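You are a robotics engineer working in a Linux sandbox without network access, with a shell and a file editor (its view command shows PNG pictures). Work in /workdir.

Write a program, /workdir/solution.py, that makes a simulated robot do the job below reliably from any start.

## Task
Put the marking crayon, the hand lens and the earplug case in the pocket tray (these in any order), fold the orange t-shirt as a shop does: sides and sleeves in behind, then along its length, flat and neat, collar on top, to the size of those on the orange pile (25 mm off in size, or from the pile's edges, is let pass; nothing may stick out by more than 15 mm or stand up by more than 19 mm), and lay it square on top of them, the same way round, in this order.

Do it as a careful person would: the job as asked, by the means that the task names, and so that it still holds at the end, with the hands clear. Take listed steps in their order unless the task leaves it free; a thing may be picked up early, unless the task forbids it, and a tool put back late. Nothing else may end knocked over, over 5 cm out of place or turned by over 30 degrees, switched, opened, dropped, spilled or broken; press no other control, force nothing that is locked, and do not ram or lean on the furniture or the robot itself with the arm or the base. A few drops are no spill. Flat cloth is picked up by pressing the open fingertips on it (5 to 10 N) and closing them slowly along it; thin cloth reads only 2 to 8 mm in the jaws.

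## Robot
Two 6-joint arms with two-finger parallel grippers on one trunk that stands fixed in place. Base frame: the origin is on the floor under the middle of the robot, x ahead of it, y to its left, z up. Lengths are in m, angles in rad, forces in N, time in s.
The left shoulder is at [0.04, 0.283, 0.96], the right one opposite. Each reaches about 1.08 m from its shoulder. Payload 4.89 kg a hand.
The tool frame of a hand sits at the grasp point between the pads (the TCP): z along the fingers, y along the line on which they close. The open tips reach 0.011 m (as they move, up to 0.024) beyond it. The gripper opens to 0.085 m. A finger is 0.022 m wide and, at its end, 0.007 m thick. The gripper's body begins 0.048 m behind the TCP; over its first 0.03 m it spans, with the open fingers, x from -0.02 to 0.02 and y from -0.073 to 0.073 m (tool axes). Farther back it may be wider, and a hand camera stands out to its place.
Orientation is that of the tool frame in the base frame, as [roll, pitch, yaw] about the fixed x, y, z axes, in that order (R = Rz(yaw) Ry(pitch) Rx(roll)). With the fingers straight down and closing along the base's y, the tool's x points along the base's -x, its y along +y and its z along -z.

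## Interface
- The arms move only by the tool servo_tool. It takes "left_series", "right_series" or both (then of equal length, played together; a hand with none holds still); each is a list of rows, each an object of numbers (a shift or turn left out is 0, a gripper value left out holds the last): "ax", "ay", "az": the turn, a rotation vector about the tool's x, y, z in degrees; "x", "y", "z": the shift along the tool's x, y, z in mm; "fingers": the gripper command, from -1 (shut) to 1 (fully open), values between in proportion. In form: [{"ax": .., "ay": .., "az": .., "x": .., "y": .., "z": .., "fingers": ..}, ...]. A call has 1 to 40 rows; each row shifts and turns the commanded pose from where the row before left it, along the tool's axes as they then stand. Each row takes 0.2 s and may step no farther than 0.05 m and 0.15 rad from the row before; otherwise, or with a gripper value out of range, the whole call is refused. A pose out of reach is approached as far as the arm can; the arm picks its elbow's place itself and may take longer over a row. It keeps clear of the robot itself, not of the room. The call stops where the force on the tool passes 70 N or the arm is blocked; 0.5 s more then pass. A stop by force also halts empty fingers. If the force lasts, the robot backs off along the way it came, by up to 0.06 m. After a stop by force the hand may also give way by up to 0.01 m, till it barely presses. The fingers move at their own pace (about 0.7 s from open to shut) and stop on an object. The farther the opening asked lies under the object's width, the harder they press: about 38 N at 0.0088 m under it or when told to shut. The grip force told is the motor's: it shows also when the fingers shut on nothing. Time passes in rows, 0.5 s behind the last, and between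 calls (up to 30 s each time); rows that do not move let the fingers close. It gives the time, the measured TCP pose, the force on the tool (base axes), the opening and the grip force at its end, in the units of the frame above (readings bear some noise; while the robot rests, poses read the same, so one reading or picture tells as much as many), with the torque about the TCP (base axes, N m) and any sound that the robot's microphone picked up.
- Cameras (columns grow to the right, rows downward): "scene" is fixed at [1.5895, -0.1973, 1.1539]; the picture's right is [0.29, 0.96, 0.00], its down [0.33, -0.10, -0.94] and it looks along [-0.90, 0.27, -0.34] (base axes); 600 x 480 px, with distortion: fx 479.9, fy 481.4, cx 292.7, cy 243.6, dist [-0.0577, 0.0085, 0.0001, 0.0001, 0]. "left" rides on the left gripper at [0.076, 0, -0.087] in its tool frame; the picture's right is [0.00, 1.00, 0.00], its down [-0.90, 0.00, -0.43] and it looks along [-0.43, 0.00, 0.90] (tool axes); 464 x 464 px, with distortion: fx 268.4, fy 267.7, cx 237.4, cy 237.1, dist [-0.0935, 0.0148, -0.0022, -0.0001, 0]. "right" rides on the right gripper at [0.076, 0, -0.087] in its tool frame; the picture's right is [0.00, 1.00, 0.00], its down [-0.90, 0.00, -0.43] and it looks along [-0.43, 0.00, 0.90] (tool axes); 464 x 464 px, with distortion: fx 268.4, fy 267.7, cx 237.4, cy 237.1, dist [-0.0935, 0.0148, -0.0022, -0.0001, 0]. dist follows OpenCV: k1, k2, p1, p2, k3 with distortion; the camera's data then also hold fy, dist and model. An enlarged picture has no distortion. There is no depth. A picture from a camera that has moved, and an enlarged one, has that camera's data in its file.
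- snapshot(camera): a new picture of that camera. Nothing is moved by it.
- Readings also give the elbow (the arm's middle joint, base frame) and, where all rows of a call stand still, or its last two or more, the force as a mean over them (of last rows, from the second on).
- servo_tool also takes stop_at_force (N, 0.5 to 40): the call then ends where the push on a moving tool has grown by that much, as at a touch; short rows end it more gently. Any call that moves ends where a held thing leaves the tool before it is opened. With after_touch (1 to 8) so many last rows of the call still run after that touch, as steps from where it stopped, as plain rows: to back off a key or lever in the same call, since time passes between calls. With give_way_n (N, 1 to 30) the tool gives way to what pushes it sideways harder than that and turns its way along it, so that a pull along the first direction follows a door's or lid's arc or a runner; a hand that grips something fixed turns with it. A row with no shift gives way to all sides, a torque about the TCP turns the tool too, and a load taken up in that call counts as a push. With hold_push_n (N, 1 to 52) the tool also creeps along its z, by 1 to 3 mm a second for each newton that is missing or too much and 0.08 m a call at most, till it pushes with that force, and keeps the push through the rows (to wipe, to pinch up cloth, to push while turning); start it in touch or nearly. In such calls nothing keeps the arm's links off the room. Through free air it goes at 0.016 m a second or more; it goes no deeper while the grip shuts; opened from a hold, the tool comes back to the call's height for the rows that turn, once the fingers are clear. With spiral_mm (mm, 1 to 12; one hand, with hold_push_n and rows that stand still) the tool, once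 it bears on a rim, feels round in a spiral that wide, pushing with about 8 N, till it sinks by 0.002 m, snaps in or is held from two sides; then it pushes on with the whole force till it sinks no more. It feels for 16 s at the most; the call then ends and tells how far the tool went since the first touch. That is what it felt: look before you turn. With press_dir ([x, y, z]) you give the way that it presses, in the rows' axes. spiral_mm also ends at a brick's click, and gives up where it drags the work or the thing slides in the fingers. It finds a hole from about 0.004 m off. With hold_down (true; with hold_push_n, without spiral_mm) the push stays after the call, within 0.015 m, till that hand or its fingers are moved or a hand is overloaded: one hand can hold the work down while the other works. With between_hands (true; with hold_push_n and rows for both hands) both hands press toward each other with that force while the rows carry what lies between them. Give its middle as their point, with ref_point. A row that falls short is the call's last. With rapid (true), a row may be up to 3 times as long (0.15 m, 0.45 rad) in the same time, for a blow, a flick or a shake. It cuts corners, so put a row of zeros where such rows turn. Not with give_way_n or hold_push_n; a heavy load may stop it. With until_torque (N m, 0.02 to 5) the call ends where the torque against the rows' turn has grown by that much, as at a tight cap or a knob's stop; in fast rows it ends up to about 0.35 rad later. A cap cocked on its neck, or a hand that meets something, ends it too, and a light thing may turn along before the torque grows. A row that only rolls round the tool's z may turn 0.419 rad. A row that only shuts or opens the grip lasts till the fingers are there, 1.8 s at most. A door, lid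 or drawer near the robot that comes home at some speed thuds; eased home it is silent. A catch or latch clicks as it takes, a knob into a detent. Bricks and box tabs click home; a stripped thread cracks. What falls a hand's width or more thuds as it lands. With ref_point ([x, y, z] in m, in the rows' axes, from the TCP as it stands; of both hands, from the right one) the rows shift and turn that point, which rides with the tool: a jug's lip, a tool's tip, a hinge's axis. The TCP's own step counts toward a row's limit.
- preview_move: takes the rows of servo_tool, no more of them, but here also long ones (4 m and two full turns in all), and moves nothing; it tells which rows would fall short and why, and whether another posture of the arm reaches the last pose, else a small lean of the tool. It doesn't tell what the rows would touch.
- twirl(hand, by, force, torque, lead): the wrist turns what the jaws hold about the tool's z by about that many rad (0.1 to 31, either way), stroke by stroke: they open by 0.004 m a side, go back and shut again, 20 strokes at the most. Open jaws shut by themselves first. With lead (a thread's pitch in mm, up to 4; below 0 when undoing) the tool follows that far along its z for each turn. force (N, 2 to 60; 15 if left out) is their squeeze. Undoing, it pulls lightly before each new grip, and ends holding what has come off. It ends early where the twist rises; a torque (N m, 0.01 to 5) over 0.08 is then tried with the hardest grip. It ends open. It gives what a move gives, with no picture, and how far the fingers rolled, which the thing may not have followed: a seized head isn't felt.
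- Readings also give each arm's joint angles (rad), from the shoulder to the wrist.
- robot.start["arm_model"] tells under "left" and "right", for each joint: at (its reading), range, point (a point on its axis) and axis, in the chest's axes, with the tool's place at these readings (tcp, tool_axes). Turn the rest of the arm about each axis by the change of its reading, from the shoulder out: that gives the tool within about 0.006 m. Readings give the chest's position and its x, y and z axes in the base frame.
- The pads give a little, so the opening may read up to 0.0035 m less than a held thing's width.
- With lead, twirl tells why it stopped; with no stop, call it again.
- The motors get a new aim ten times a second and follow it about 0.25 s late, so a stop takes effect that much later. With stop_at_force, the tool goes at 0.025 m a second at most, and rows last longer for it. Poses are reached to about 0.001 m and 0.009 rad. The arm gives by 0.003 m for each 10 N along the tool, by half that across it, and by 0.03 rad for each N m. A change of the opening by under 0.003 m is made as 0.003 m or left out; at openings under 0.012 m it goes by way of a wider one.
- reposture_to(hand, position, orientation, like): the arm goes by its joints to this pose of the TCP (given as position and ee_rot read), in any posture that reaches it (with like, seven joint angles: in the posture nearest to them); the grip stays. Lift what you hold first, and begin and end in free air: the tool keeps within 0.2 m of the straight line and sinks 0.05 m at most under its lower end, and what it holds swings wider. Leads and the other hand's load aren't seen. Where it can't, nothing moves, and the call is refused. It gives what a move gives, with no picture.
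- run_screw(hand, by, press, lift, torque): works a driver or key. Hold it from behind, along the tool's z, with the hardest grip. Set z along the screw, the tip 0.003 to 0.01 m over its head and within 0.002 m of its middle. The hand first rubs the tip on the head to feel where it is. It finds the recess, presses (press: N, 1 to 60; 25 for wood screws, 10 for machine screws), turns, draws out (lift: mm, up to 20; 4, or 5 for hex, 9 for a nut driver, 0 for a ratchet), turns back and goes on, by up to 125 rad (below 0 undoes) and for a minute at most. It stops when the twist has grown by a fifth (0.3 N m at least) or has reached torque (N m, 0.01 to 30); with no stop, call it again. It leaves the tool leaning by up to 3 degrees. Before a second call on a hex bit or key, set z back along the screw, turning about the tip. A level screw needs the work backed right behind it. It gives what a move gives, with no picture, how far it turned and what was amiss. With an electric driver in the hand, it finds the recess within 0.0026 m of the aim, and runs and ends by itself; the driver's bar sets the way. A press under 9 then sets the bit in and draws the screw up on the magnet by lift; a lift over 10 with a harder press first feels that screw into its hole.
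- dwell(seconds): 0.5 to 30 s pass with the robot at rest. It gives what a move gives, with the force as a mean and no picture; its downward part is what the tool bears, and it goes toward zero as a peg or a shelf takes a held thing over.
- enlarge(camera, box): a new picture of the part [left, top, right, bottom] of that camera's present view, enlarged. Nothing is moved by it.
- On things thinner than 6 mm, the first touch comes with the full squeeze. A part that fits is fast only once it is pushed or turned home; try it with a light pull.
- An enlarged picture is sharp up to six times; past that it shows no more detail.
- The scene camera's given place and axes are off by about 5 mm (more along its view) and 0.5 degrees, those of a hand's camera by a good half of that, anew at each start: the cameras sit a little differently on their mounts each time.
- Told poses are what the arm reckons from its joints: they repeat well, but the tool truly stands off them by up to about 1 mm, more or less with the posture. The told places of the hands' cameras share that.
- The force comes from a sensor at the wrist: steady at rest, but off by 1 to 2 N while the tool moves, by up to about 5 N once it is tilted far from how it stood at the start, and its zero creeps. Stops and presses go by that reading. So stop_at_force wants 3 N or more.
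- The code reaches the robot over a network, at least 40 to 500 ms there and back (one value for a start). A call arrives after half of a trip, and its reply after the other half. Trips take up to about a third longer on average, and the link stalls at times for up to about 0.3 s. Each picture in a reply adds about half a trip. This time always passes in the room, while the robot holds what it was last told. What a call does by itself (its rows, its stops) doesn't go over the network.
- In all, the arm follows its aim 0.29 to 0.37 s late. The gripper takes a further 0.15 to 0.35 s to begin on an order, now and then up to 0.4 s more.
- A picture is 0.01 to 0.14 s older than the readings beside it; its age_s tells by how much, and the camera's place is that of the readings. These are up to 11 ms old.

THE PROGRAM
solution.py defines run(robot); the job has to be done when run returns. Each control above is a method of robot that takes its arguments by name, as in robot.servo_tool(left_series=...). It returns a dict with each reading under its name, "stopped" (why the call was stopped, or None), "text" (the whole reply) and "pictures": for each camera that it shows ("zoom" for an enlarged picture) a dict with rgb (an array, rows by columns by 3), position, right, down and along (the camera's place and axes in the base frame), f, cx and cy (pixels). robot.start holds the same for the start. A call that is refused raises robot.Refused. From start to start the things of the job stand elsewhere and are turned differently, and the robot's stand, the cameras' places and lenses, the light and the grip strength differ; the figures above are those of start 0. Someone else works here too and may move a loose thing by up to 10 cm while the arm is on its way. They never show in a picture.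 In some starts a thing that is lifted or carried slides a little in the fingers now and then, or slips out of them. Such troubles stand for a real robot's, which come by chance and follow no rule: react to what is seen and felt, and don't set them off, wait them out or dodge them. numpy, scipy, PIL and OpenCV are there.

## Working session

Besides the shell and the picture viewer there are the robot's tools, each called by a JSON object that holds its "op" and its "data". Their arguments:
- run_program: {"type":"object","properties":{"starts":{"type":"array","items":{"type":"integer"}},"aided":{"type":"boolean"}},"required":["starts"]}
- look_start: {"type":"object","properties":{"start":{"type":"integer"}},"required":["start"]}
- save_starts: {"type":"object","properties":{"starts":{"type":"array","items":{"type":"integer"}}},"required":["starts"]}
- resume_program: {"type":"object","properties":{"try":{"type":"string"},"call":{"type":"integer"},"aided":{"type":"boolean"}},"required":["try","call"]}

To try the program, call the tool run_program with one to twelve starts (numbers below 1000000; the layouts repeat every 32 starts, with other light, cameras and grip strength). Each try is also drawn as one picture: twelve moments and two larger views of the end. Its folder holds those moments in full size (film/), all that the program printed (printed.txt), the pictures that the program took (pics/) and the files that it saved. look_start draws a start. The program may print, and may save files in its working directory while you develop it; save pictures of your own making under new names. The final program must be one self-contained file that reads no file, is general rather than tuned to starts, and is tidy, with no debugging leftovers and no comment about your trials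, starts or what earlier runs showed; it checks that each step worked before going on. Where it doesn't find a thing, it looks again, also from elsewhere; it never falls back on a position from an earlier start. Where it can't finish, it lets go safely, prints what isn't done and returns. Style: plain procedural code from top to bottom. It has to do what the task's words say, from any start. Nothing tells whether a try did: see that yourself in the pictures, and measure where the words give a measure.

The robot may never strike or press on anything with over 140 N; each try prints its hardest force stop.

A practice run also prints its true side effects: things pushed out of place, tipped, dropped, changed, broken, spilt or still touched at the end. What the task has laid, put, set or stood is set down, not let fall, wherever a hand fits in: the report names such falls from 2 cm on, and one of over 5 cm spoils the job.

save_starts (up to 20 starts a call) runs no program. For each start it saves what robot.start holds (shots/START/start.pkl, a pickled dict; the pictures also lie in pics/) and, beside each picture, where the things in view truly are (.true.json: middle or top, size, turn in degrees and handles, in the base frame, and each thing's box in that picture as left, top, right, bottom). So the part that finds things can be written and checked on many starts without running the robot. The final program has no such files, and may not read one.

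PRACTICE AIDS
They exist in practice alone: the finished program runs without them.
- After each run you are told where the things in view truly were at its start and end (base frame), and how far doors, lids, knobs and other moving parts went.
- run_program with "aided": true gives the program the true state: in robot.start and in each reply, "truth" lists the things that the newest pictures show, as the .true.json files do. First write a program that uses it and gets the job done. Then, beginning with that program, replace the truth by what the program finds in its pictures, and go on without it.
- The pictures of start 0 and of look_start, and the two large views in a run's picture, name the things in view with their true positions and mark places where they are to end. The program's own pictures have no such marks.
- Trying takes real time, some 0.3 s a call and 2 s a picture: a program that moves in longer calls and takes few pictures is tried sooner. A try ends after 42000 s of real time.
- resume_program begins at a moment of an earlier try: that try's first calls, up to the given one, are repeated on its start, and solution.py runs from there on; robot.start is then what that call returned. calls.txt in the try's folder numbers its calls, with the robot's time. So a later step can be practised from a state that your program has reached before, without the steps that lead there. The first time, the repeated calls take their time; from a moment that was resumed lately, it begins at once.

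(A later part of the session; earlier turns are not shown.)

View /workdir/tmp/c.png

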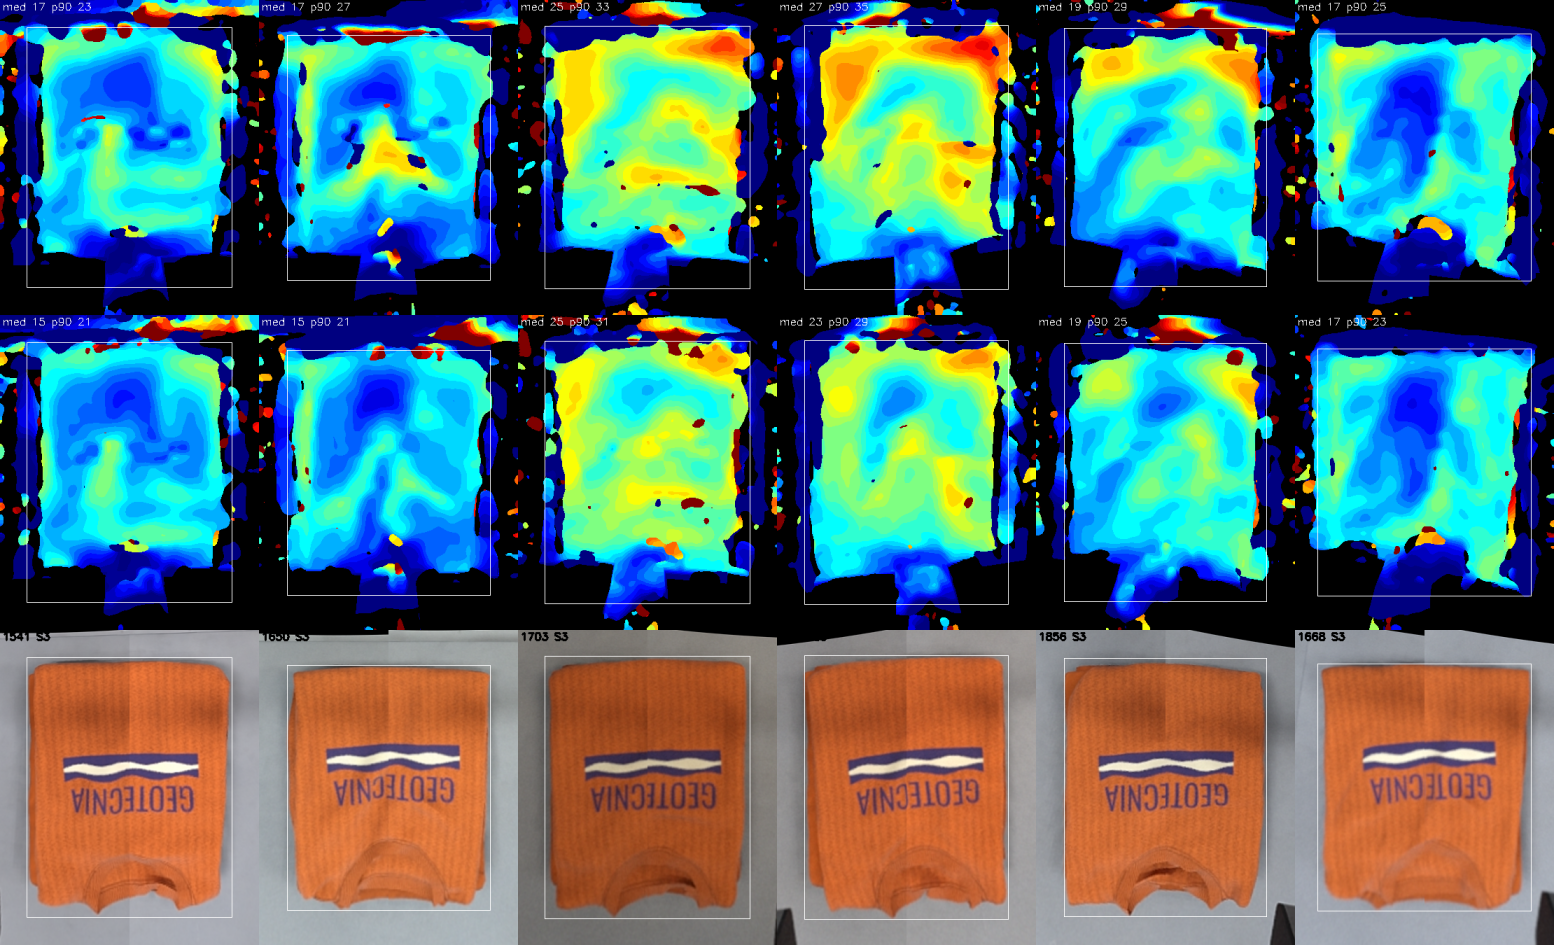

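```bash
cd /workdir && ls && ls src dev tmp | head -120 && wc -l src/*.py
```

```text
dev
pics
runs
shots
solution.py
src
start0
tmp
dev:
big.py
build.py
caps.py
decide.py
ends.py
fake.py
heapfit.py
judge.py
lensdata.py
lib0.py
m.py
packet.py
raw.py
sheet.py
stack.py
tv.py
tv2.py
view.py

src:
a_base.py
a_base_old.py
b_vision.py
b_vision_old.py
c_items.py
d_cloth.py
d_cloth_old.py
e_run.py
x1.py
x2.py
x_resume.py

tmp:
a.png
b.png
c.png
exp007.py
f.png
f1.txt
f101.png
f2.txt
f301.png
fake_start0
fake_start1
fake_start10
fake_start101
fake_start11
fake_start111
fake_start1154
fake_start1187
fake_start12
fake_start1220
fake_start123
fake_start1253
fake_start1287
fake_start13
fake_start132
fake_start1321
fake_start1354
fake_start1387
fake_start14
fake_start1420
fake_start144
fake_start1458
fake_start1488
fake_start15
fake_start1532
fake_start156
fake_start16
fake_start165
fake_start17
fake_start177
fake_start18
fake_start189
fake_start19
fake_start198
fake_start2
fake_start20
fake_start21
fake_start210
fake_start22
fake_start222
fake_start23
fake_start231
fake_start24
fake_start243
fake_start25
fake_start255
fake_start256
fake_start26
fake_start264
fake_start27
fake_start276
fake_start28
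fake_start288
fake_start29
fake_start297
fake_start3
fake_start30
fake_start309
fake_start31
fake_start32
fake_start33
fake_start330
fake_start342
fake_start363
fake_start375
fake_start4
fake_start45
fake_start5
fake_start57
fake_start6
fake_start64
fake_start66
fake_start7
fake_start78
fake_start8
fake_start9
fake_start90
   260 src/a_base.py
   206 src/a_base_old.py
   275 src/b_vision.py
   189 src/b_vision_old.py
   239 src/c_items.py
   575 src/d_cloth.py
   323 src/d_cloth_old.py
   113 src/e_run.py
   202 src/x1.py
    44 src/x2.py
    54 src/x_resume.py
  2480 total
```

```bash
cd /workdir && cat src/a_base.py src/b_vision.py
```

```text
import cv2
import numpy as np
from scipy import ndimage, stats
from scipy.spatial.transform import Rotation
import os, pickle, time  #DBG

# A hand's pose is [x, y, z, yaw, lean_x, lean_y] in m and degrees: the fingers point down, are
# turned by yaw (0: closing along y, camera toward the robot) and then lean toward (lean_x, lean_y).

TABLE = 0.74
TRAY_HEIGHT = 0.03
PILE_HEIGHT = 0.039
SHIRT_LENGTH = 0.69
PRINT_WIDTH = 0.186
PRINT_TO_SHOULDER = 0.205
ITEMS = {"marking crayon": (0.09, 0.018), "earplug case": (0.055, 0.038), "hand lens": (0.055, 0.025)}
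HANDS = ("left", "right")
SIDE = {"left": 1, "right": -1}
DOWN = np.diag([-1.0, 1.0, -1.0])
FULL_GAP = 0.085
OTHER = {"left": "right", "right": "left"}
OTHER_VIEWS = ((0.0, 0.0), (0.06, -0.15), (0.06, 0.15), (-0.04, -0.25), (-0.04, 0.25))
GIVE = np.array([0.00015, 0.00015, 0.0003])

state = {}
V = {}  #DBG


class Trouble(Exception):
    """A step cannot be finished."""

def log(*a):  #DBG
    with open("log.txt", "a") as f:  #DBG
        print("[%.0f|%.1f]" % (time.time() - state["t0"], state["reply"]["time"]), *[np.round(v, 3) if isinstance(v, (np.ndarray, float)) else v for v in a], file=f)  #DBG
def st():  #DBG
    r = state["reply"]  #DBG
    return " | ".join("%s %s F%s g%.1f/%.0f" % (h[0], np.round(r[h + "_position"], 3), r[h + "_wrist_force"], r[h + "_finger_gap"] * 1000, r[h + "_grip_force"]) for h in HANDS)  #DBG
def shirt_truth():  #DBG
    for t in state.get("truth") or []:  #DBG
        if t["name"] == "orange t-shirt":  #DBG
            return t  #DBG
def film(tag):  #DBG
    state["tag"] = tag; picture("scene"); t = shirt_truth()  #DBG
    log(tag, st(), *([t.get(k) for k in ("own_corners", "neck", "top_z")] if t else []))  #DBG

# ---------------------------------------------------------------- geometry


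def unit(degrees):
    return np.array([np.cos(np.radians(degrees)), np.sin(np.radians(degrees))])


def heading(v):
    return float(np.degrees(np.arctan2(v[1], v[0])))


def turned(v, degrees):
    c, s = unit(degrees)
    return np.asarray(v, float) @ np.array([[c, s], [-s, c]])


def wrap(angle, period=360):
    return (angle + period / 2) % period - period / 2


def make_pose(xy, z, yaw=0.0, lean=(0.0, 0.0)):
    return np.array([xy[0], xy[1], z, yaw, lean[0], lean[1]], float)


def at_height(pose, z):
    return np.r_[pose[:2], z, pose[3:]]


def swing(lean):
    return cv2.Rodrigues(np.radians([lean[1], -lean[0], 0.0]))[0]


def axes_of(pose):
    c, s = unit(pose[3])
    return swing(pose[4:]) @ np.array([[c, -s, 0], [s, c, 0], [0, 0, 1]]) @ DOWN


def pose_of(position, axes):
    z = axes[:, 2]
    lean = np.degrees(np.arccos(np.clip(-z[2], -1, 1))) * unit(heading(z))
    return np.r_[position, heading((swing(lean).T @ axes @ DOWN)[:, 0]), lean]


def tip_length(gap):
    """How far the fingertips stand out beyond the TCP at this opening."""
    return float(np.interp(gap, [0.02, 0.04, 0.06, 0.085], [0.0236, 0.0219, 0.0184, 0.0104]))


def reachable(hand, pose, spare=0.004):
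    """Whether the arm reaches the pose, with its wrist and camera clear of the table."""
    axes = axes_of(pose)
    base = np.array([0.06, 0.42 * SIDE[hand], 0.96])
    offset = -0.133 * SIDE[hand]
    wrist = pose[:3] - 0.242 * axes[:, 2] - base
    radius = np.hypot(wrist[0], wrist[1])
    if radius < 0.2:
        return False
    across = np.r_[unit(heading(wrist) - np.degrees(np.arcsin(offset / radius)) + 90), 0]
    outward = np.cross(axes[:, 2], across)
    outward /= np.linalg.norm(outward)
    forearm_end = wrist - offset * across - 0.1 * outward
    camera = pose[:3] + axes @ [0.076, 0, -0.087]
    return bool(np.linalg.norm(forearm_end) < 0.816 - spare
                and outward @ axes[:, 0] < 0.965
                and base[2] + forearm_end[2] > TABLE + 0.115
                and camera[2] > TABLE + 0.055)


def outward_of(hand, xy):
    """The heading in which a lean gains the hand most reach at this spot."""
    return heading(np.asarray(xy) - [0.06, 0.29 * SIDE[hand]])


def leaned(hand, pose):
    """The pose with the least extra lean that brings it within reach."""
    options = (pose + np.r_[0, 0, 0, 0, extra * unit(outward_of(hand, pose[:2]))] for extra in range(0, 50, 2))
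    return next((option for option in options if reachable(hand, option)), pose)


def tips_at(hand, xy, height, yaw, lean=(0.0, 0.0), gap=0.0, toward=None, most=74):
    """The pose with the fingertips at this height over a spot, leaning on as far as reach demands, or None."""
    toward = outward_of(hand, xy) if toward is None else toward
    for extra in range(0, most + 1, 2):
        pose = make_pose(xy, TABLE + height, yaw, np.asarray(lean) + extra * unit(toward))
        axes = axes_of(pose)
        pose[:3] -= tip_length(gap) * axes[:, 2]
        pose[2] += 0.011 * abs(axes[2, 0]) + (gap / 2 + 0.007) * abs(axes[2, 1])
        if reachable(hand, pose):
            return pose
    return None


def level_tips(hand, xy, height, yaw, gap, lean=(0.0, 0.0), most=36):
    """As tips_at, but leaning on only square to the jaws, so that neither fingertip rises over the other."""
    toward = yaw if unit(yaw) @ unit(outward_of(hand, xy)) > 0 else yaw + 180
    return tips_at(hand, xy, height, yaw, lean, gap, toward, most)


def raised(pose, by):
    return at_height(pose, pose[2] + by)


def shifted(pose, step, up=0.0):
    return pose + np.r_[step, up, 0, 0, 0]


# ---------------------------------------------------------------- motion


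def reading(hand, name):
    return np.array(state["reply"][hand + "_" + name], float)


def measured(hand):
    axes = Rotation.from_euler("xyz", reading(hand, "ee_rot")).as_matrix()
    return pose_of(reading(hand, "position"), axes)


def where(hand):
    """The pose that the hand was last sent to."""
    return state["aim"][hand].copy()


def finger_value(gap):
    return float(np.clip(2 * gap / FULL_GAP - 1, -1, 1))


def play(tracks, gaps=None, **options):
    """Runs one pose a row for each hand in tracks; gaps gives the opening of each row or of all."""
    count = len(next(iter(tracks.values())))
    for first in range(0, count, 40):
        series = {}
        for hand, track in tracks.items():
            before, rows = state["aim"][hand], []
            gap = (gaps or {}).get(hand)
            for i, pose in enumerate(track[first:first + 40], first):
                axes = axes_of(before)
                shift = axes.T @ (pose[:3] - before[:3]) * 1000
                turn = Rotation.from_matrix(axes.T @ axes_of(pose)).as_rotvec(degrees=True)
                row = {k: round(float(v), 4) for k, v in zip(("x", "y", "z", "ax", "ay", "az"), np.r_[shift, turn])}
                if gap is not None:
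                    state["gap"][hand] = gap[i] if np.ndim(gap) else gap
                    row["fingers"] = finger_value(state["gap"][hand])
                rows.append(row)
                before = pose
            series[hand + "_series"] = rows
            state["aim"][hand] = np.array(before, float)
        reply = state["reply"] = state["robot"].servo_tool(**series, **options)
        stopped = reply["stopped"]
        for hand in tracks:
            aim, now = state["aim"][hand], measured(hand)
            axes = axes_of(now)
            now[:3] -= axes @ (GIVE * (axes.T @ reading(hand, "wrist_force")))
            now[3] = aim[3] + wrap(now[3] - aim[3])
            miss = now[:2] - aim[:2] if "hold_push_n" in options else now[:3] - aim[:3]
            if not stopped and np.linalg.norm(miss) > 0.012:
                stopped = "the %s hand fell short" % hand
                log("SHORT", hand, aim, now, reply["text"][:200].replace("\n", " "))  #DBG
            state["aim"][hand] = now
        if stopped:
            if "as much as was asked" not in stopped: log("STOP", stopped[:120], st())  #DBG
            return stopped
    return None


def move(ways, step=0.048, gaps=None, **options):
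    """Moves each hand through its list of poses, the hands together. Returns why it stopped, or None."""
    turn = 20 if options.get("rapid") else 8
    tracks = {hand: [] for hand in ways}
    now = {hand: where(hand) for hand in ways}
    for goals in zip(*ways.values()):
        change = {hand: np.asarray(goal, float) - now[hand] for hand, goal in zip(ways, goals)}
        count = max(max(np.linalg.norm(d[:3]) / step, np.linalg.norm(d[3:]) / turn) for d in change.values())
        count = max(1, int(np.ceil(count)))
        for hand in ways:
            tracks[hand] += [now[hand] + change[hand] * (i + 1) / count for i in range(count)]
            now[hand] = tracks[hand][-1]
    return play(tracks, gaps, **options)


def travel(goals, gaps=None, clear=0.885):
    """Takes empty hands to their goals by way of a clear height."""
    if any(goal is None for goal in goals.values()):
        raise Trouble("a place is out of reach")
    for rapid in (True, False, False):
        ways = {hand: [] for hand in goals}
        if any(where(hand)[2] < clear - 0.03 for hand in goals):
            for hand in goals:
                ways[hand] += [leaned(hand, at_height(where(hand), max(where(hand)[2], clear)))]
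        for hand, goal in goals.items():
            ways[hand] = 2 * ways[hand] + [goal if goal[2] >= clear else leaned(hand, at_height(goal, clear))]
        stopped = move(ways, 0.11 if rapid else 0.048, gaps, rapid=rapid)
        if not stopped and any(goal[2] < clear for goal in goals.values()):
            stopped = move({hand: [goal] for hand, goal in goals.items()}, 0.025)
        if not stopped:
            return
        move({hand: [raised(where(hand), 0.03) - [0.03, 0, 0, 0, 0, 0]] for hand in goals})
    raise Trouble("the hands cannot get to their places")


def set_gaps(gaps):
    return play({hand: [where(hand)] for hand in gaps}, gaps)


def gap_of(hand):
    return float(reading(hand, "finger_gap"))


def grips_something(hand):
    return gap_of(hand) > 0.0012 and state["gap"][hand] < gap_of(hand) - 0.001


def parking(hand):
    return make_pose((0.5, 0.6 * SIDE[hand]), 1.08)



# ---------------------------------------------------------------- vision


def picture(camera):
    reply = state["robot"].snapshot(camera=camera)
    state["truth"] = reply.get("truth"); state["n"] = state.get("n", 0) + 1  #DBG
    pickle.dump((dict(reply["pictures"][camera], camera=camera), reply.get("truth")), open("p%03d_%s_%s.pkl" % (state["n"], state.get("tag", ""), camera), "wb"))  #DBG
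    return reply["pictures"][camera]


def look_down(hand, y, x=0.66):
    return leaned(hand, make_pose((x, y), 1.22, 0, (12, 0)))


def look_round(shift=(0.0, 0.0), apart=0.25):
    """A picture from each hand, from high over the table."""
    travel({hand: look_down(hand, state["middle"] + apart * SIDE[hand] + shift[1], 0.66 + shift[0]) for hand in HANDS},
           {hand: FULL_GAP for hand in HANDS})
    return [picture(hand) for hand in HANDS]


def project(pic, points):
    """Pixels of base-frame points, and their undistorted directions in the picture."""
    d = np.asarray(points, float) - pic["position"]
    depth = np.maximum(d @ pic["along"], 1e-3)
    x, y = d @ pic["right"] / depth, d @ pic["down"] / depth
    k1, k2, p1, p2, k3 = pic["dist"]
    r2 = np.minimum(x * x + y * y, 2.5)
    gain = 1 + r2 * (k1 + r2 * (k2 + r2 * k3))
    u = x * gain + 2 * p1 * x * y + p2 * (r2 + 2 * x * x)
    v = y * gain + p1 * (r2 + 2 * y * y) + 2 * p2 * x * y
    return pic["cx"] + pic["f"] * u, pic["cy"] + pic["fy"] * v, x, y


def top_view(pics, height, box=(0.46, 1.22, -1.0, 0.9), res=0.002):
    """Hands' pictures laid on one level over the table (rows along x, columns along y), the table made white.

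    Each spot is taken from the nearest camera that sees it.
    """
    x, y = np.meshgrid(np.arange(box[0], box[1], res), np.arange(box[2], box[3], res), indexing="ij")
    spots = np.stack([x, y, np.full_like(x, TABLE + height)], -1)
    rgb, eye = np.zeros(spots.shape, np.float32), np.full(spots.shape, 9.0, np.float32)
    for pic in pics:
        u, v, right, down = project(pic, spots)
        rows, columns = pic["rgb"].shape[:2]
        clear_of_fingers = (down < 0.125) | ((np.abs(right) < 0.24) & (down < 0.5))
        use = (u > 1) & (u < columns - 2) & (v > 1) & (v < rows - 2) & clear_of_fingers
        use &= np.abs(y - pic["position"][1]) < np.abs(y - eye[..., 1])
        laid = cv2.remap(pic["rgb"], np.float32(np.clip(u, -9, 9999)), np.float32(np.clip(v, -9, 9999)), cv2.INTER_LINEAR)
        pixels = pic["rgb"][:rows * 3 // 5:3, ::3].reshape(-1, 3).astype(np.float32)
        grey = pixels[(np.ptp(pixels, axis=1) < 0.22 * pixels.max(1)) & (pixels.max(1) > 70)]
        white = np.percentile(grey, 65, axis=0) if len(grey) > 100 else np.full(3, 160.0)
        rgb[use], eye[use] = laid[use] / white, pic["position"]
    hue, saturation, value = cv2.split(cv2.cvtColor(rgb, cv2.COLOR_RGB2HSV))
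    return dict(rgb=rgb, hue=hue, saturation=saturation, value=value, seen=eye[..., 2] < 9, eye=eye,
                x=x, y=y, xy=spots[..., :2], height=height, res=res)


def box_round(xy, reach):
    return xy[0] - reach, xy[0] + reach, xy[1] - reach, xy[1] + reach


def disc(view, diameter):
    n = int(diameter / view["res"]) | 1
    return cv2.getStructuringElement(cv2.MORPH_ELLIPSE, (n, n))


def opened(view, mask, diameter):
    return cv2.morphologyEx(mask.astype(np.uint8), cv2.MORPH_OPEN, disc(view, diameter)) > 0


def closed(view, mask, diameter):
    return cv2.morphologyEx(mask.astype(np.uint8), cv2.MORPH_CLOSE, disc(view, diameter)) > 0


def grown(view, mask, margin):
    return cv2.dilate(mask.astype(np.uint8), disc(view, 2 * margin)) > 0


def coloured(view, name):
    low, high, saturation = dict(orange=(3, 36, 0.42), yellow=(37, 64, 0.45), green=(85, 170, 0.14),
                                 blue=(200, 240, 0.36), purple=(242, 352, 0.2))[name]
    return (view["hue"] > low) & (view["hue"] < high) & (view["saturation"] > saturation) & (view["value"] > 0.14)


def blobs(view, mask, least_area):
    """The connected parts of a mask with their holes filled, the largest first."""
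    outlines = cv2.findContours(mask.astype(np.uint8), cv2.RETR_EXTERNAL, cv2.CHAIN_APPROX_SIMPLE)[0]
    return [cv2.drawContours(np.zeros(mask.shape, np.uint8), [outline], -1, 1, cv2.FILLED) > 0
            for outline in sorted(outlines, key=cv2.contourArea, reverse=True)
            if cv2.contourArea(outline) * view["res"] ** 2 >= least_area]


def area_of(view, mask):
    return mask.sum() * view["res"] ** 2


def rectangle(points):
    """The least rectangle round the points; its heading is that of the long side."""
    centre, (a, b), angle = cv2.minAreaRect((points * 1000).astype(np.float32))
    if a < b:
        a, b, angle = b, a, angle + 90
    return dict(centre=np.array(centre) / 1000, length=a / 1000, width=b / 1000, heading=wrap(angle, 180))


def inside(rect, points, margin=0.0):
    local = turned(np.asarray(points) - rect["centre"], -rect["heading"])
    return (np.abs(local[..., 0]) < rect["length"] / 2 + margin) & (np.abs(local[..., 1]) < rect["width"] / 2 + margin)


def spot_of(rect, along, across=0.0):
    return rect["centre"] + turned([along, across], rect["heading"])


def corners_of(rect):
    return np.array([spot_of(rect, a * rect["length"] / 2, b * rect["width"] / 2) for a in (-1, 1) for b in (-1, 1)])


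def hidden_by(view, rect, height, margin):
    """The part of a view that shows a block of this outline and height."""
    eye = view["eye"]
    scale = (eye[..., 2:] - TABLE - height) / (eye[..., 2:] - TABLE - view["height"])
    return inside(rect, view["xy"], margin) | inside(rect, eye[..., :2] + (view["xy"] - eye[..., :2]) * scale, margin)


def wholly_seen(view, mask):
    return not (grown(view, mask, 0.006) & ~view["seen"]).any()


def edge_line(points, outward, low, high):
    """The outline's edge on one side, between two places along it: the heading of its normal and its offset."""
    local = turned(points, -outward)
    places = np.arange(low, high, 0.01)
    far = np.array([local[np.abs(local[:, 1] - place) < 0.005, 0].max(initial=-9) for place in places])
    if (far > -9).sum() < 5:
        raise Trouble("an edge of the shirt cannot be made out")
    slope, offset = stats.theilslopes(far[far > -9], places[far > -9], method="joint")[:2]
    return outward - np.degrees(np.arctan(slope)), offset / np.hypot(1, slope)


def ends_of(points, normal, offset, inset):
    """The two spots of a line that lie just inside the outline, from right to left as seen along its normal."""
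    local = turned(points, -normal)
    along = local[np.abs(local[:, 0] - offset) < 0.008, 1]
    if len(along) == 0:
        raise Trouble("a fold line misses the shirt")
    return turned([offset, along.min() + inset], normal), turned([offset, along.max() - inset], normal)


def find_table_edge(pics):
    """The x of the table's near edge: the sharp line along y that all pictures have at the same place."""
    scores = []
    for pic in pics:
        view = top_view([pic], 0.0)
        grey = cv2.blur(view["rgb"].mean(2), (21, 1))
        step = np.abs(grey[3:] - grey[:-3])
        fair = ndimage.minimum_filter(view["seen"] & (view["saturation"] < 0.2), (9, 21))[2:-1]
        sharp = step - ndimage.median_filter(step, (15, 1))
        scores.append((np.minimum(sharp, 0.03) * fair).sum(1) / np.maximum(fair.sum(1), 150))
    score = np.min([ndimage.maximum_filter1d(s, 7) for s in scores], 0) + 0.2 * np.mean(scores, 0)
    x = view["x"][2:-1, 0]
    return float(x[np.argmax(np.where(x < 0.8, score, -1))])


def find_table_end(pic, start, side):
    """The y at which the table's top ends, on going outward from start to the left (1) or right (-1)."""
    view = top_view([pic], 0.0, (state["edge"] + 0.03, state["edge"] + 0.45, start - 0.4, start + 0.4))
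    colour = cv2.blur(view["rgb"], (1, 21))
    step = np.abs(colour[:, 3:] - colour[:, :-3]).max(2)
    fair = ndimage.minimum_filter(view["seen"], (21, 9))[:, 2:-1]
    sharp = np.median(np.where(fair, step - ndimage.median_filter(step, (1, 15)), 1), 0)
    beyond = (view["y"][0, 2:-1] - start) * side
    return start + side * beyond[(beyond > 0) & (sharp > 0.02)].min(initial=0.35)


def find_tray(pic):
    view = top_view([pic], TRAY_HEIGHT - 0.004)
    for blob in blobs(view, opened(view, closed(view, coloured(view, "blue"), 0.008), 0.004), 0.012):
        rect = rectangle(view["xy"][blob])
        if 0.19 < rect["length"] < 0.26 and 0.115 < rect["width"] < 0.18 and wholly_seen(view, blob):
            return rect
    return None


def find_pile(pic, near=None, beside=None):
    """The outline of the pile of folded shirts; it is to cover the spot near, and the outline beside is no part of it."""
    view = top_view([pic], state["pile_height"] - 0.007, (0.36, 1.26, -1.1, 0.5))
    mask = coloured(view, "orange") & ~(inside(beside, view["xy"], 0.012) if beside else np.False_)
    for blob in blobs(view, opened(view, mask, 0.006), 0.06):
        rect = rectangle(view["xy"][blob])
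        full = area_of(view, blob) > 0.78 * rect["length"] * rect["width"]
        if (full and rect["length"] < min(0.45, 1.55 * rect["width"]) and wholly_seen(view, blob)
                and (near is None or inside(rect, near))):
            return rect
    return None


def find_shirt(pics, height=0.006):
    """The loose shirt: the points that it covers, and those of the print on its chest."""
    view = top_view(pics, height)
    free = ~hidden_by(view, state["pile"], PILE_HEIGHT, 0.008)
    cloth = closed(view, (coloured(view, "orange") | coloured(view, "purple")) & free, 0.008)
    found = blobs(view, opened(view, cloth, 0.006), 0.02)
    cv2.imwrite(state.get("tag", "") + ".png", np.clip(view["rgb"][..., ::-1] * 170, 0, 255).astype(np.uint8))  #DBG
    if not found:
        return None
    red, blue = view["rgb"][..., 0], view["rgb"][..., 2]
    printed = (red < 1.5 * blue) & ~grown(view, ~found[0], 0.008)
    ink = blobs(view, closed(view, opened(view, printed, 0.006), 0.03), 0.001)
    return dict(points=view["xy"][found[0]], area=area_of(view, found[0]), ink=view["xy"][ink[0]] if ink else None)


def bare_slopes(view, allowed):
    """The slopes of brightness along x and y on the bare table, and on whatever without colour lies on the cloth."""
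    cloth = coloured(view, "orange")
    others = np.any([coloured(view, name) for name in ("yellow", "green", "blue", "purple")], 0)
    others = grown(view, closed(view, opened(view, others, 0.007), 0.03) | ~view["seen"], 0.007)
    on_cloth = grown(view, opened(view, ndimage.binary_fill_holes(cloth) & ~cloth, 0.014), 0.004)
    bare = allowed & ~others & (on_cloth | ~grown(view, closed(view, opened(view, cloth, 0.007), 0.012), 0.007))
    grey = cv2.GaussianBlur(np.minimum(view["rgb"].mean(2), 1.3), (0, 0), 0.0012 / view["res"])
    return [slope * bare / view["res"] for slope in np.gradient(grey)]


def find_lens(view, allowed):
    """The middle and heading of the hand lens: the spot with sharp edges in all directions, fitted with its outline."""
    gx, gy = bare_slopes(view, allowed & (view["x"] > state["edge"] + 0.01))
    xx, xy, yy = [cv2.GaussianBlur(product, (0, 0), 0.011 / view["res"]) for product in (gx * gx, gx * gy, gy * gy)]
    score = ((xx + yy) / 2 - np.hypot((xx - yy) / 2, xy)) * allowed
    state["score"] = max(score.max(), 0) ** 0.5  #DBG
    if score.max() < 24 ** 2:
        return None
    outline = [(np.array([-0.016, 0]) + 0.0115 * unit(normal), normal) for normal in range(60, 301, 30)]
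    outline += [((along, 0.0105 * side), 90) for along in np.linspace(0.002, 0.024, 5) for side in (1, -1)]
    outline += [((0.027, across), 0) for across in (-0.006, 0, 0.006)]
    steps = np.arange(-0.024, 0.0241, 0.0015)
    middles = view["xy"].reshape(-1, 2)[np.argmax(score)] + np.stack(np.meshgrid(steps, steps), -1).reshape(-1, 2)

    def edge(angle, point, normal):
        index = (middles + turned(point, angle) - view["xy"][0, 0]).T / view["res"]
        slope = np.array([ndimage.map_coordinates(g, index, order=1) for g in (gx, gy)])
        return np.sqrt(np.abs(unit(angle + normal) @ slope))

    fits = {angle: sum(edge(angle, *mark) for mark in outline) for angle in range(0, 360, 4)}
    angle = max(fits, key=lambda angle: fits[angle].max())
    return middles[np.argmax(fits[angle])], wrap(angle, 180)


def find_item(view, name, allowed):
    """The outline of a small item among the allowed spots of a view, or None."""
    length, width = ITEMS[name]
    if name == "hand lens":
        lens = find_lens(view, allowed)
        return lens and dict(centre=lens[0], heading=lens[1], length=length, width=width)
    mask = coloured(view, "green" if name == "earplug case" else "yellow") & allowed
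    for blob in blobs(view, grown(view, mask, 0.004), 0.3 * length * width):
        rect = rectangle(view["xy"][blob & mask])
        if 0.45 * length < rect["length"] < 1.5 * length and rect["width"] > width - 0.011:
            return dict(rect, length=length, width=width)
    return None


def items_in_tray(view):
    """The names of the small things in the tray. The lens shows on its blue floor as a patch of steel and black."""
    tray, names = state["tray"], []
    patch = inside(tray, view["xy"], -0.018) & ((view["saturation"] < 0.24) | (view["value"] < 0.25))
    for name in ("marking crayon", "earplug case"):
        item = find_item(view, name, inside(tray, view["xy"], 0.05))
        if item and inside(tray, item["centre"], -0.01):
            names.append(name)
            patch &= ~inside(item, view["xy"], 0.007)
    if 0.0004 < area_of(view, opened(view, patch, 0.006)) < 0.0025:
        names.append("hand lens")
    return names
```

```bash
cd /workdir && cat src/c_items.py
```

```text
# ---------------------------------------------------------------- the small things


def find_places():
    """Finds the table's edge, the tray and the pile."""
    state.update(middle=-0.05, tray=None, pile=None, pile_height=PILE_HEIGHT)
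    for shift in OTHER_VIEWS:
        pics = look_round(shift, 0.36)
        if shift == OTHER_VIEWS[0]:
            state["edge"] = find_table_edge(pics)
        note_places(pics)
        if state["tray"] and state["pile"]:
            state["ends"] = (find_table_end(pics[1], corners_of(state["pile"])[:, 1].min() - 0.01, -1),
                             find_table_end(pics[0], corners_of(state["tray"])[:, 1].max() + 0.01, 1))
            state["middle"] = state["tray"]["centre"][1] - 0.43
            state["size"] = state["pile"]["length"], min(state["pile"]["width"], 0.775 * state["pile"]["length"])
            log("places", state["edge"], state["tray"], state["pile"])  #DBG
            return
    raise Trouble("the tray or the pile cannot be found")


def note_places(pics):
    """Takes the places of tray and pile from a look round. Tells whether the tray is in view."""
    tray = find_tray(pics[0])
    state["tray"] = tray or state["tray"]
    state["pile"] = find_pile(pics[1]) or state["pile"]
    return tray is not None


def on_table(view):
    return ((view["x"] > state["edge"] + 0.004) & (view["y"] > state["pile"]["centre"][1] - 0.18)
            & (view["y"] < state["tray"]["centre"][1] + 0.16))


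def clutter_in(view, item, others):
    """What a finger must not land on beside an item."""
    mask = coloured(view, "orange") | (coloured(view, "blue") & inside(state["tray"], view["xy"], 0.01))
    for other in others:
        mask |= inside(other, view["xy"], 0.002)
    return mask & ~inside(item, view["xy"], 0.003)


def grip_for(hand, item, view, others):
    """How the hand can take an item with both fingers clear of everything else, or None."""
    clutter = view["xy"][clutter_in(view, item, others)]
    options = [(0.0, 0, item["width"])]
    if item["length"] < 0.06:
        options.append((0.0, 90, item["length"]))
    options += [(share * item["length"], 0, item["width"]) for share in (0.16, -0.16, 0.3, -0.3)]
    for room in (0.022, 0.014):
        for along, turn, width in options:
            spot, yaw = spot_of(item, along), wrap(item["heading"] + turn, 180)
            fingers = dict(centre=spot, heading=yaw, length=0.022, width=width + room + 0.014)
            if inside(fingers, clutter, 0.003).sum() * view["res"] ** 2 < 1e-5:
                pose = level_tips(hand, spot, 0.004, yaw, width, most=22 if hand == "left" else 34)
                if pose is not None:
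                    return dict(pose=pose, width=width, gap=width + room, item=item)
    return None


def holds(hand, grip):
    return abs(gap_of(hand) - grip["width"]) < 0.4 * grip["width"] and reading(hand, "grip_force") > 5


def pick_up(hand, name, grip, others):
    """Looks at the item from close by and takes it. Returns the grip, or None."""
    travel({OTHER[hand]: parking(OTHER[hand])})
    for _ in range(3):
        travel({hand: leaned(hand, raised(grip["pose"], 0.095))}, {hand: FULL_GAP})
        before = grip["item"]["centre"]
        view = top_view([picture(hand)], 0.011, box_round(before, 0.15), 0.001)
        near = np.linalg.norm(view["xy"] - before, axis=2) < (0.055 if name == "hand lens" else 0.2)
        item = find_item(view, name, on_table(view) & near)
        grip = item and grip_for(hand, item, view, others)
        log("close", hand, name, item, grip and grip["pose"])  #DBG
        if not grip:
            return None
        if np.linalg.norm(item["centre"] - before) < 0.025:
            break
    pose = grip["pose"]
    stopped = (move({hand: [leaned(hand, raised(pose, 0.06)), raised(pose, 0.026)]}, 0.03, {hand: grip["gap"]})
               or move({hand: [pose]}, 0.005, stop_at_force=6))
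    if stopped and where(hand)[2] > pose[2] + 0.005:
        if not lies_on_cloth(view, item):
            return None
        move({hand: [raised(where(hand), 0.005)]})
    set_gaps({hand: grip["width"] - 0.009})
    if holds(hand, grip):
        move({hand: [raised(where(hand), 0.015)]})
    log("picked", st())  #DBG
    if holds(hand, grip):
        return grip
    set_gaps({hand: FULL_GAP})
    return None


def lies_on_cloth(view, item):
    rim = inside(item, view["xy"], 0.02) & ~inside(item, view["xy"], 0.006) & view["seen"]
    return rim.any() and coloured(view, "orange")[rim].mean() > 0.7


def placing_pose(hand, grip, centre, direction, floor):
    """The pose that lays the held item at a spot, its length along the given heading."""
    pose, item = grip["pose"], grip["item"]
    turn = wrap(direction - item["heading"], 180)
    for turn in sorted((turn, turn - 180, turn + 180), key=lambda t: abs(pose[3] + t)):
        xy = centre + turned(pose[:2] - item["centre"], turn)
        place = make_pose(xy, pose[2] + floor, pose[3] + turn, turned(pose[4:], turn))
        if abs(place[3]) <= 125 and reachable(hand, place):
            return place
    return None


def carry_item(hand, grip, place):
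    """Takes the held item, low over the cloth, to above its place. Tells whether it is still held."""
    over = [leaned(hand, at_height(pose, grip["pose"][2] + 0.085)) for pose in (where(hand), place)]
    for _ in range(2):
        if move({hand: over}) and holds(hand, grip):
            over = over[1:]
        else:
            break
    return holds(hand, grip)


def set_down(hand, grip, place):
    if not move({hand: [raised(place, 0.025)]}, 0.03):
        move({hand: [raised(place, -0.002)]}, 0.005, stop_at_force=4)
    log("set down", place[2], st())  #DBG
    set_gaps({hand: grip["width"] + 0.016})
    move({hand: [leaned(hand, raised(where(hand), 0.06))]}, 0.03)


def tray_has_moved(pic):
    tray = state["tray"]
    view = top_view([pic], TRAY_HEIGHT / 2, box_round(tray["centre"], 0.25))
    blue = opened(view, coloured(view, "blue"), 0.006)
    bare = opened(view, view["seen"] & (view["saturation"] < 0.25) & (view["value"] > 0.6), 0.03)
    wrong = (blue & ~inside(tray, view["xy"], 0.018)) | (bare & inside(tray, view["xy"], -0.018))
    log("tray check", area_of(view, wrong))  #DBG
    return area_of(view, wrong) > 0.0015


def put_in_tray(name, grip):
    slot = 0.062 * (list(ITEMS).index(name) - 1)
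    for _ in range(3):
        tray = state["tray"]
        centre = tray["centre"] + slot * unit(tray["heading"])
        for lean in (1.0, 0.5, 0.0):
            place = placing_pose("left", dict(grip, pose=grip["pose"] * [1, 1, 1, 1, lean, lean]), centre, tray["heading"] + 90, 0.004)
            if place is not None:
                break
        else:
            set_down("left", grip, grip["pose"])
            raise Trouble("the tray is out of reach")
        if not carry_item("left", grip, place):
            return
        if not tray_has_moved(picture("left")):
            break
        move({"left": [leaned("left", make_pose(tray["centre"] - [0.06, 0], 1.12, 0, (8, 0)))]})
        state["tray"] = find_tray(picture("left")) or tray
    set_down("left", grip, place)


def hand_over(grip, view, others):
    """Lays what the right hand holds on a free spot that the left hand reaches."""
    clutter = clutter_in(view, grip["item"], others) | ~view["seen"]
    room = ndimage.distance_transform_edt(~clutter) * view["res"]
    left, right = [np.linalg.norm(view["xy"] - [0.06, 0.42 * SIDE[hand]], axis=2) for hand in HANDS]
    cost = (2 * np.maximum(left - 0.9, 0) + 30 * np.maximum(0.055 - room, 0) + 0.5 * view["y"]
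            + 9 * ((view["x"] < state["edge"] + 0.05) | (left > 0.985) | (right > 0.88)))
    spot = view["xy"][np.unravel_index(np.argmin(cost), cost.shape)]
    place = placing_pose("right", grip, spot, outward_of("left", spot), 0.0)
    log("relay", spot, place)  #DBG
    if place is None:
        place = grip["pose"]
    if carry_item("right", grip, place):
        set_down("right", grip, place)


def slide_clear(item, view, others):
    """Slides an item that cannot be gripped where it lies to a freer and nearer spot, with a fingertip on it."""
    hand = "right" if item["centre"][1] < state["middle"] + 0.1 else "left"
    clutter = view["xy"][clutter_in(view, item, others)]

    def merit(step):
        room = [np.linalg.norm(clutter - item["centre"] - share * step, axis=1).min(initial=0.06) for share in (0.4, 1)]
        spot = item["centre"] + step
        reach = np.linalg.norm(spot - [0.06, 0.42 * SIDE[hand]])
        return sum(room) - max(reach - 0.9, 0) - (spot[0] < state["edge"] + 0.05)

    step = max((0.05 * unit(angle) for angle in range(0, 360, 20)), key=merit)
    start = tips_at(hand, item["centre"], 0.06, wrap(outward_of(hand, item["centre"]), 180))
    log("slide", item, step)  #DBG
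    travel({OTHER[hand]: parking(OTHER[hand])})
    travel({hand: start}, {hand: 0.0})
    if move({hand: [raised(start, -0.052)]}, 0.005, stop_at_force=3):
        move({hand: [shifted(where(hand), step)]}, 0.008, hold_push_n=4)


def stow_items():
    """Puts the small things in the tray; what the left hand cannot reach, the right hand brings to it."""
    misses, stowed, last_seen, in_vain = 0, [], {}, []
    for _ in range(22):
        state["tag"] = "I"  #DBG
        pics = look_round(OTHER_VIEWS[misses % len(OTHER_VIEWS)])
        view = top_view(pics, 0.012)
        if note_places(pics):
            stowed = items_in_tray(view)
        if len(stowed) == len(ITEMS):
            return
        area = {name: on_table(view) for name in ITEMS}
        area["hand lens"] &= ~inside(state["tray"], view["xy"], 0.004)
        for spot in in_vain[-2:]:
            area["hand lens"] &= np.linalg.norm(view["xy"] - spot, axis=2) > 0.045
        found = {name: find_item(view, name, area[name]) for name in ITEMS if name not in stowed}
        loose = {name: item for name, item in found.items() if item and not inside(state["tray"], item["centre"], -0.01)}
        log("items", {n: i and (np.round(i["centre"], 3).tolist(), round(i["heading"])) for n, i in found.items()}, stowed, state.get("score"))  #DBG
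        if not loose:
            misses, in_vain = misses + 1, []
            continue
        last_seen.update(loose)
        others = {name: [item for other, item in last_seen.items() if other not in [name] + stowed] for name in loose}
        plans = ((hand, name, grip_for(hand, item, view, others[name])) for hand in HANDS for name, item in loose.items())
        hand, name, grip = next((plan for plan in plans if plan[2]), (None, next(iter(loose)), None))
        if grip:
            grip = pick_up(hand, name, grip, others[name])
        else:
            slide_clear(loose[name], view, others[name])
        if not grip:
            misses += 1
            in_vain += [loose[name]["centre"]] * (name == "hand lens")
        elif hand == "left":
            put_in_tray(name, grip)
            misses = 0
        else:
            hand_over(grip, view, others[name])
    raise Trouble("not all of the small things could be put in the tray")
```

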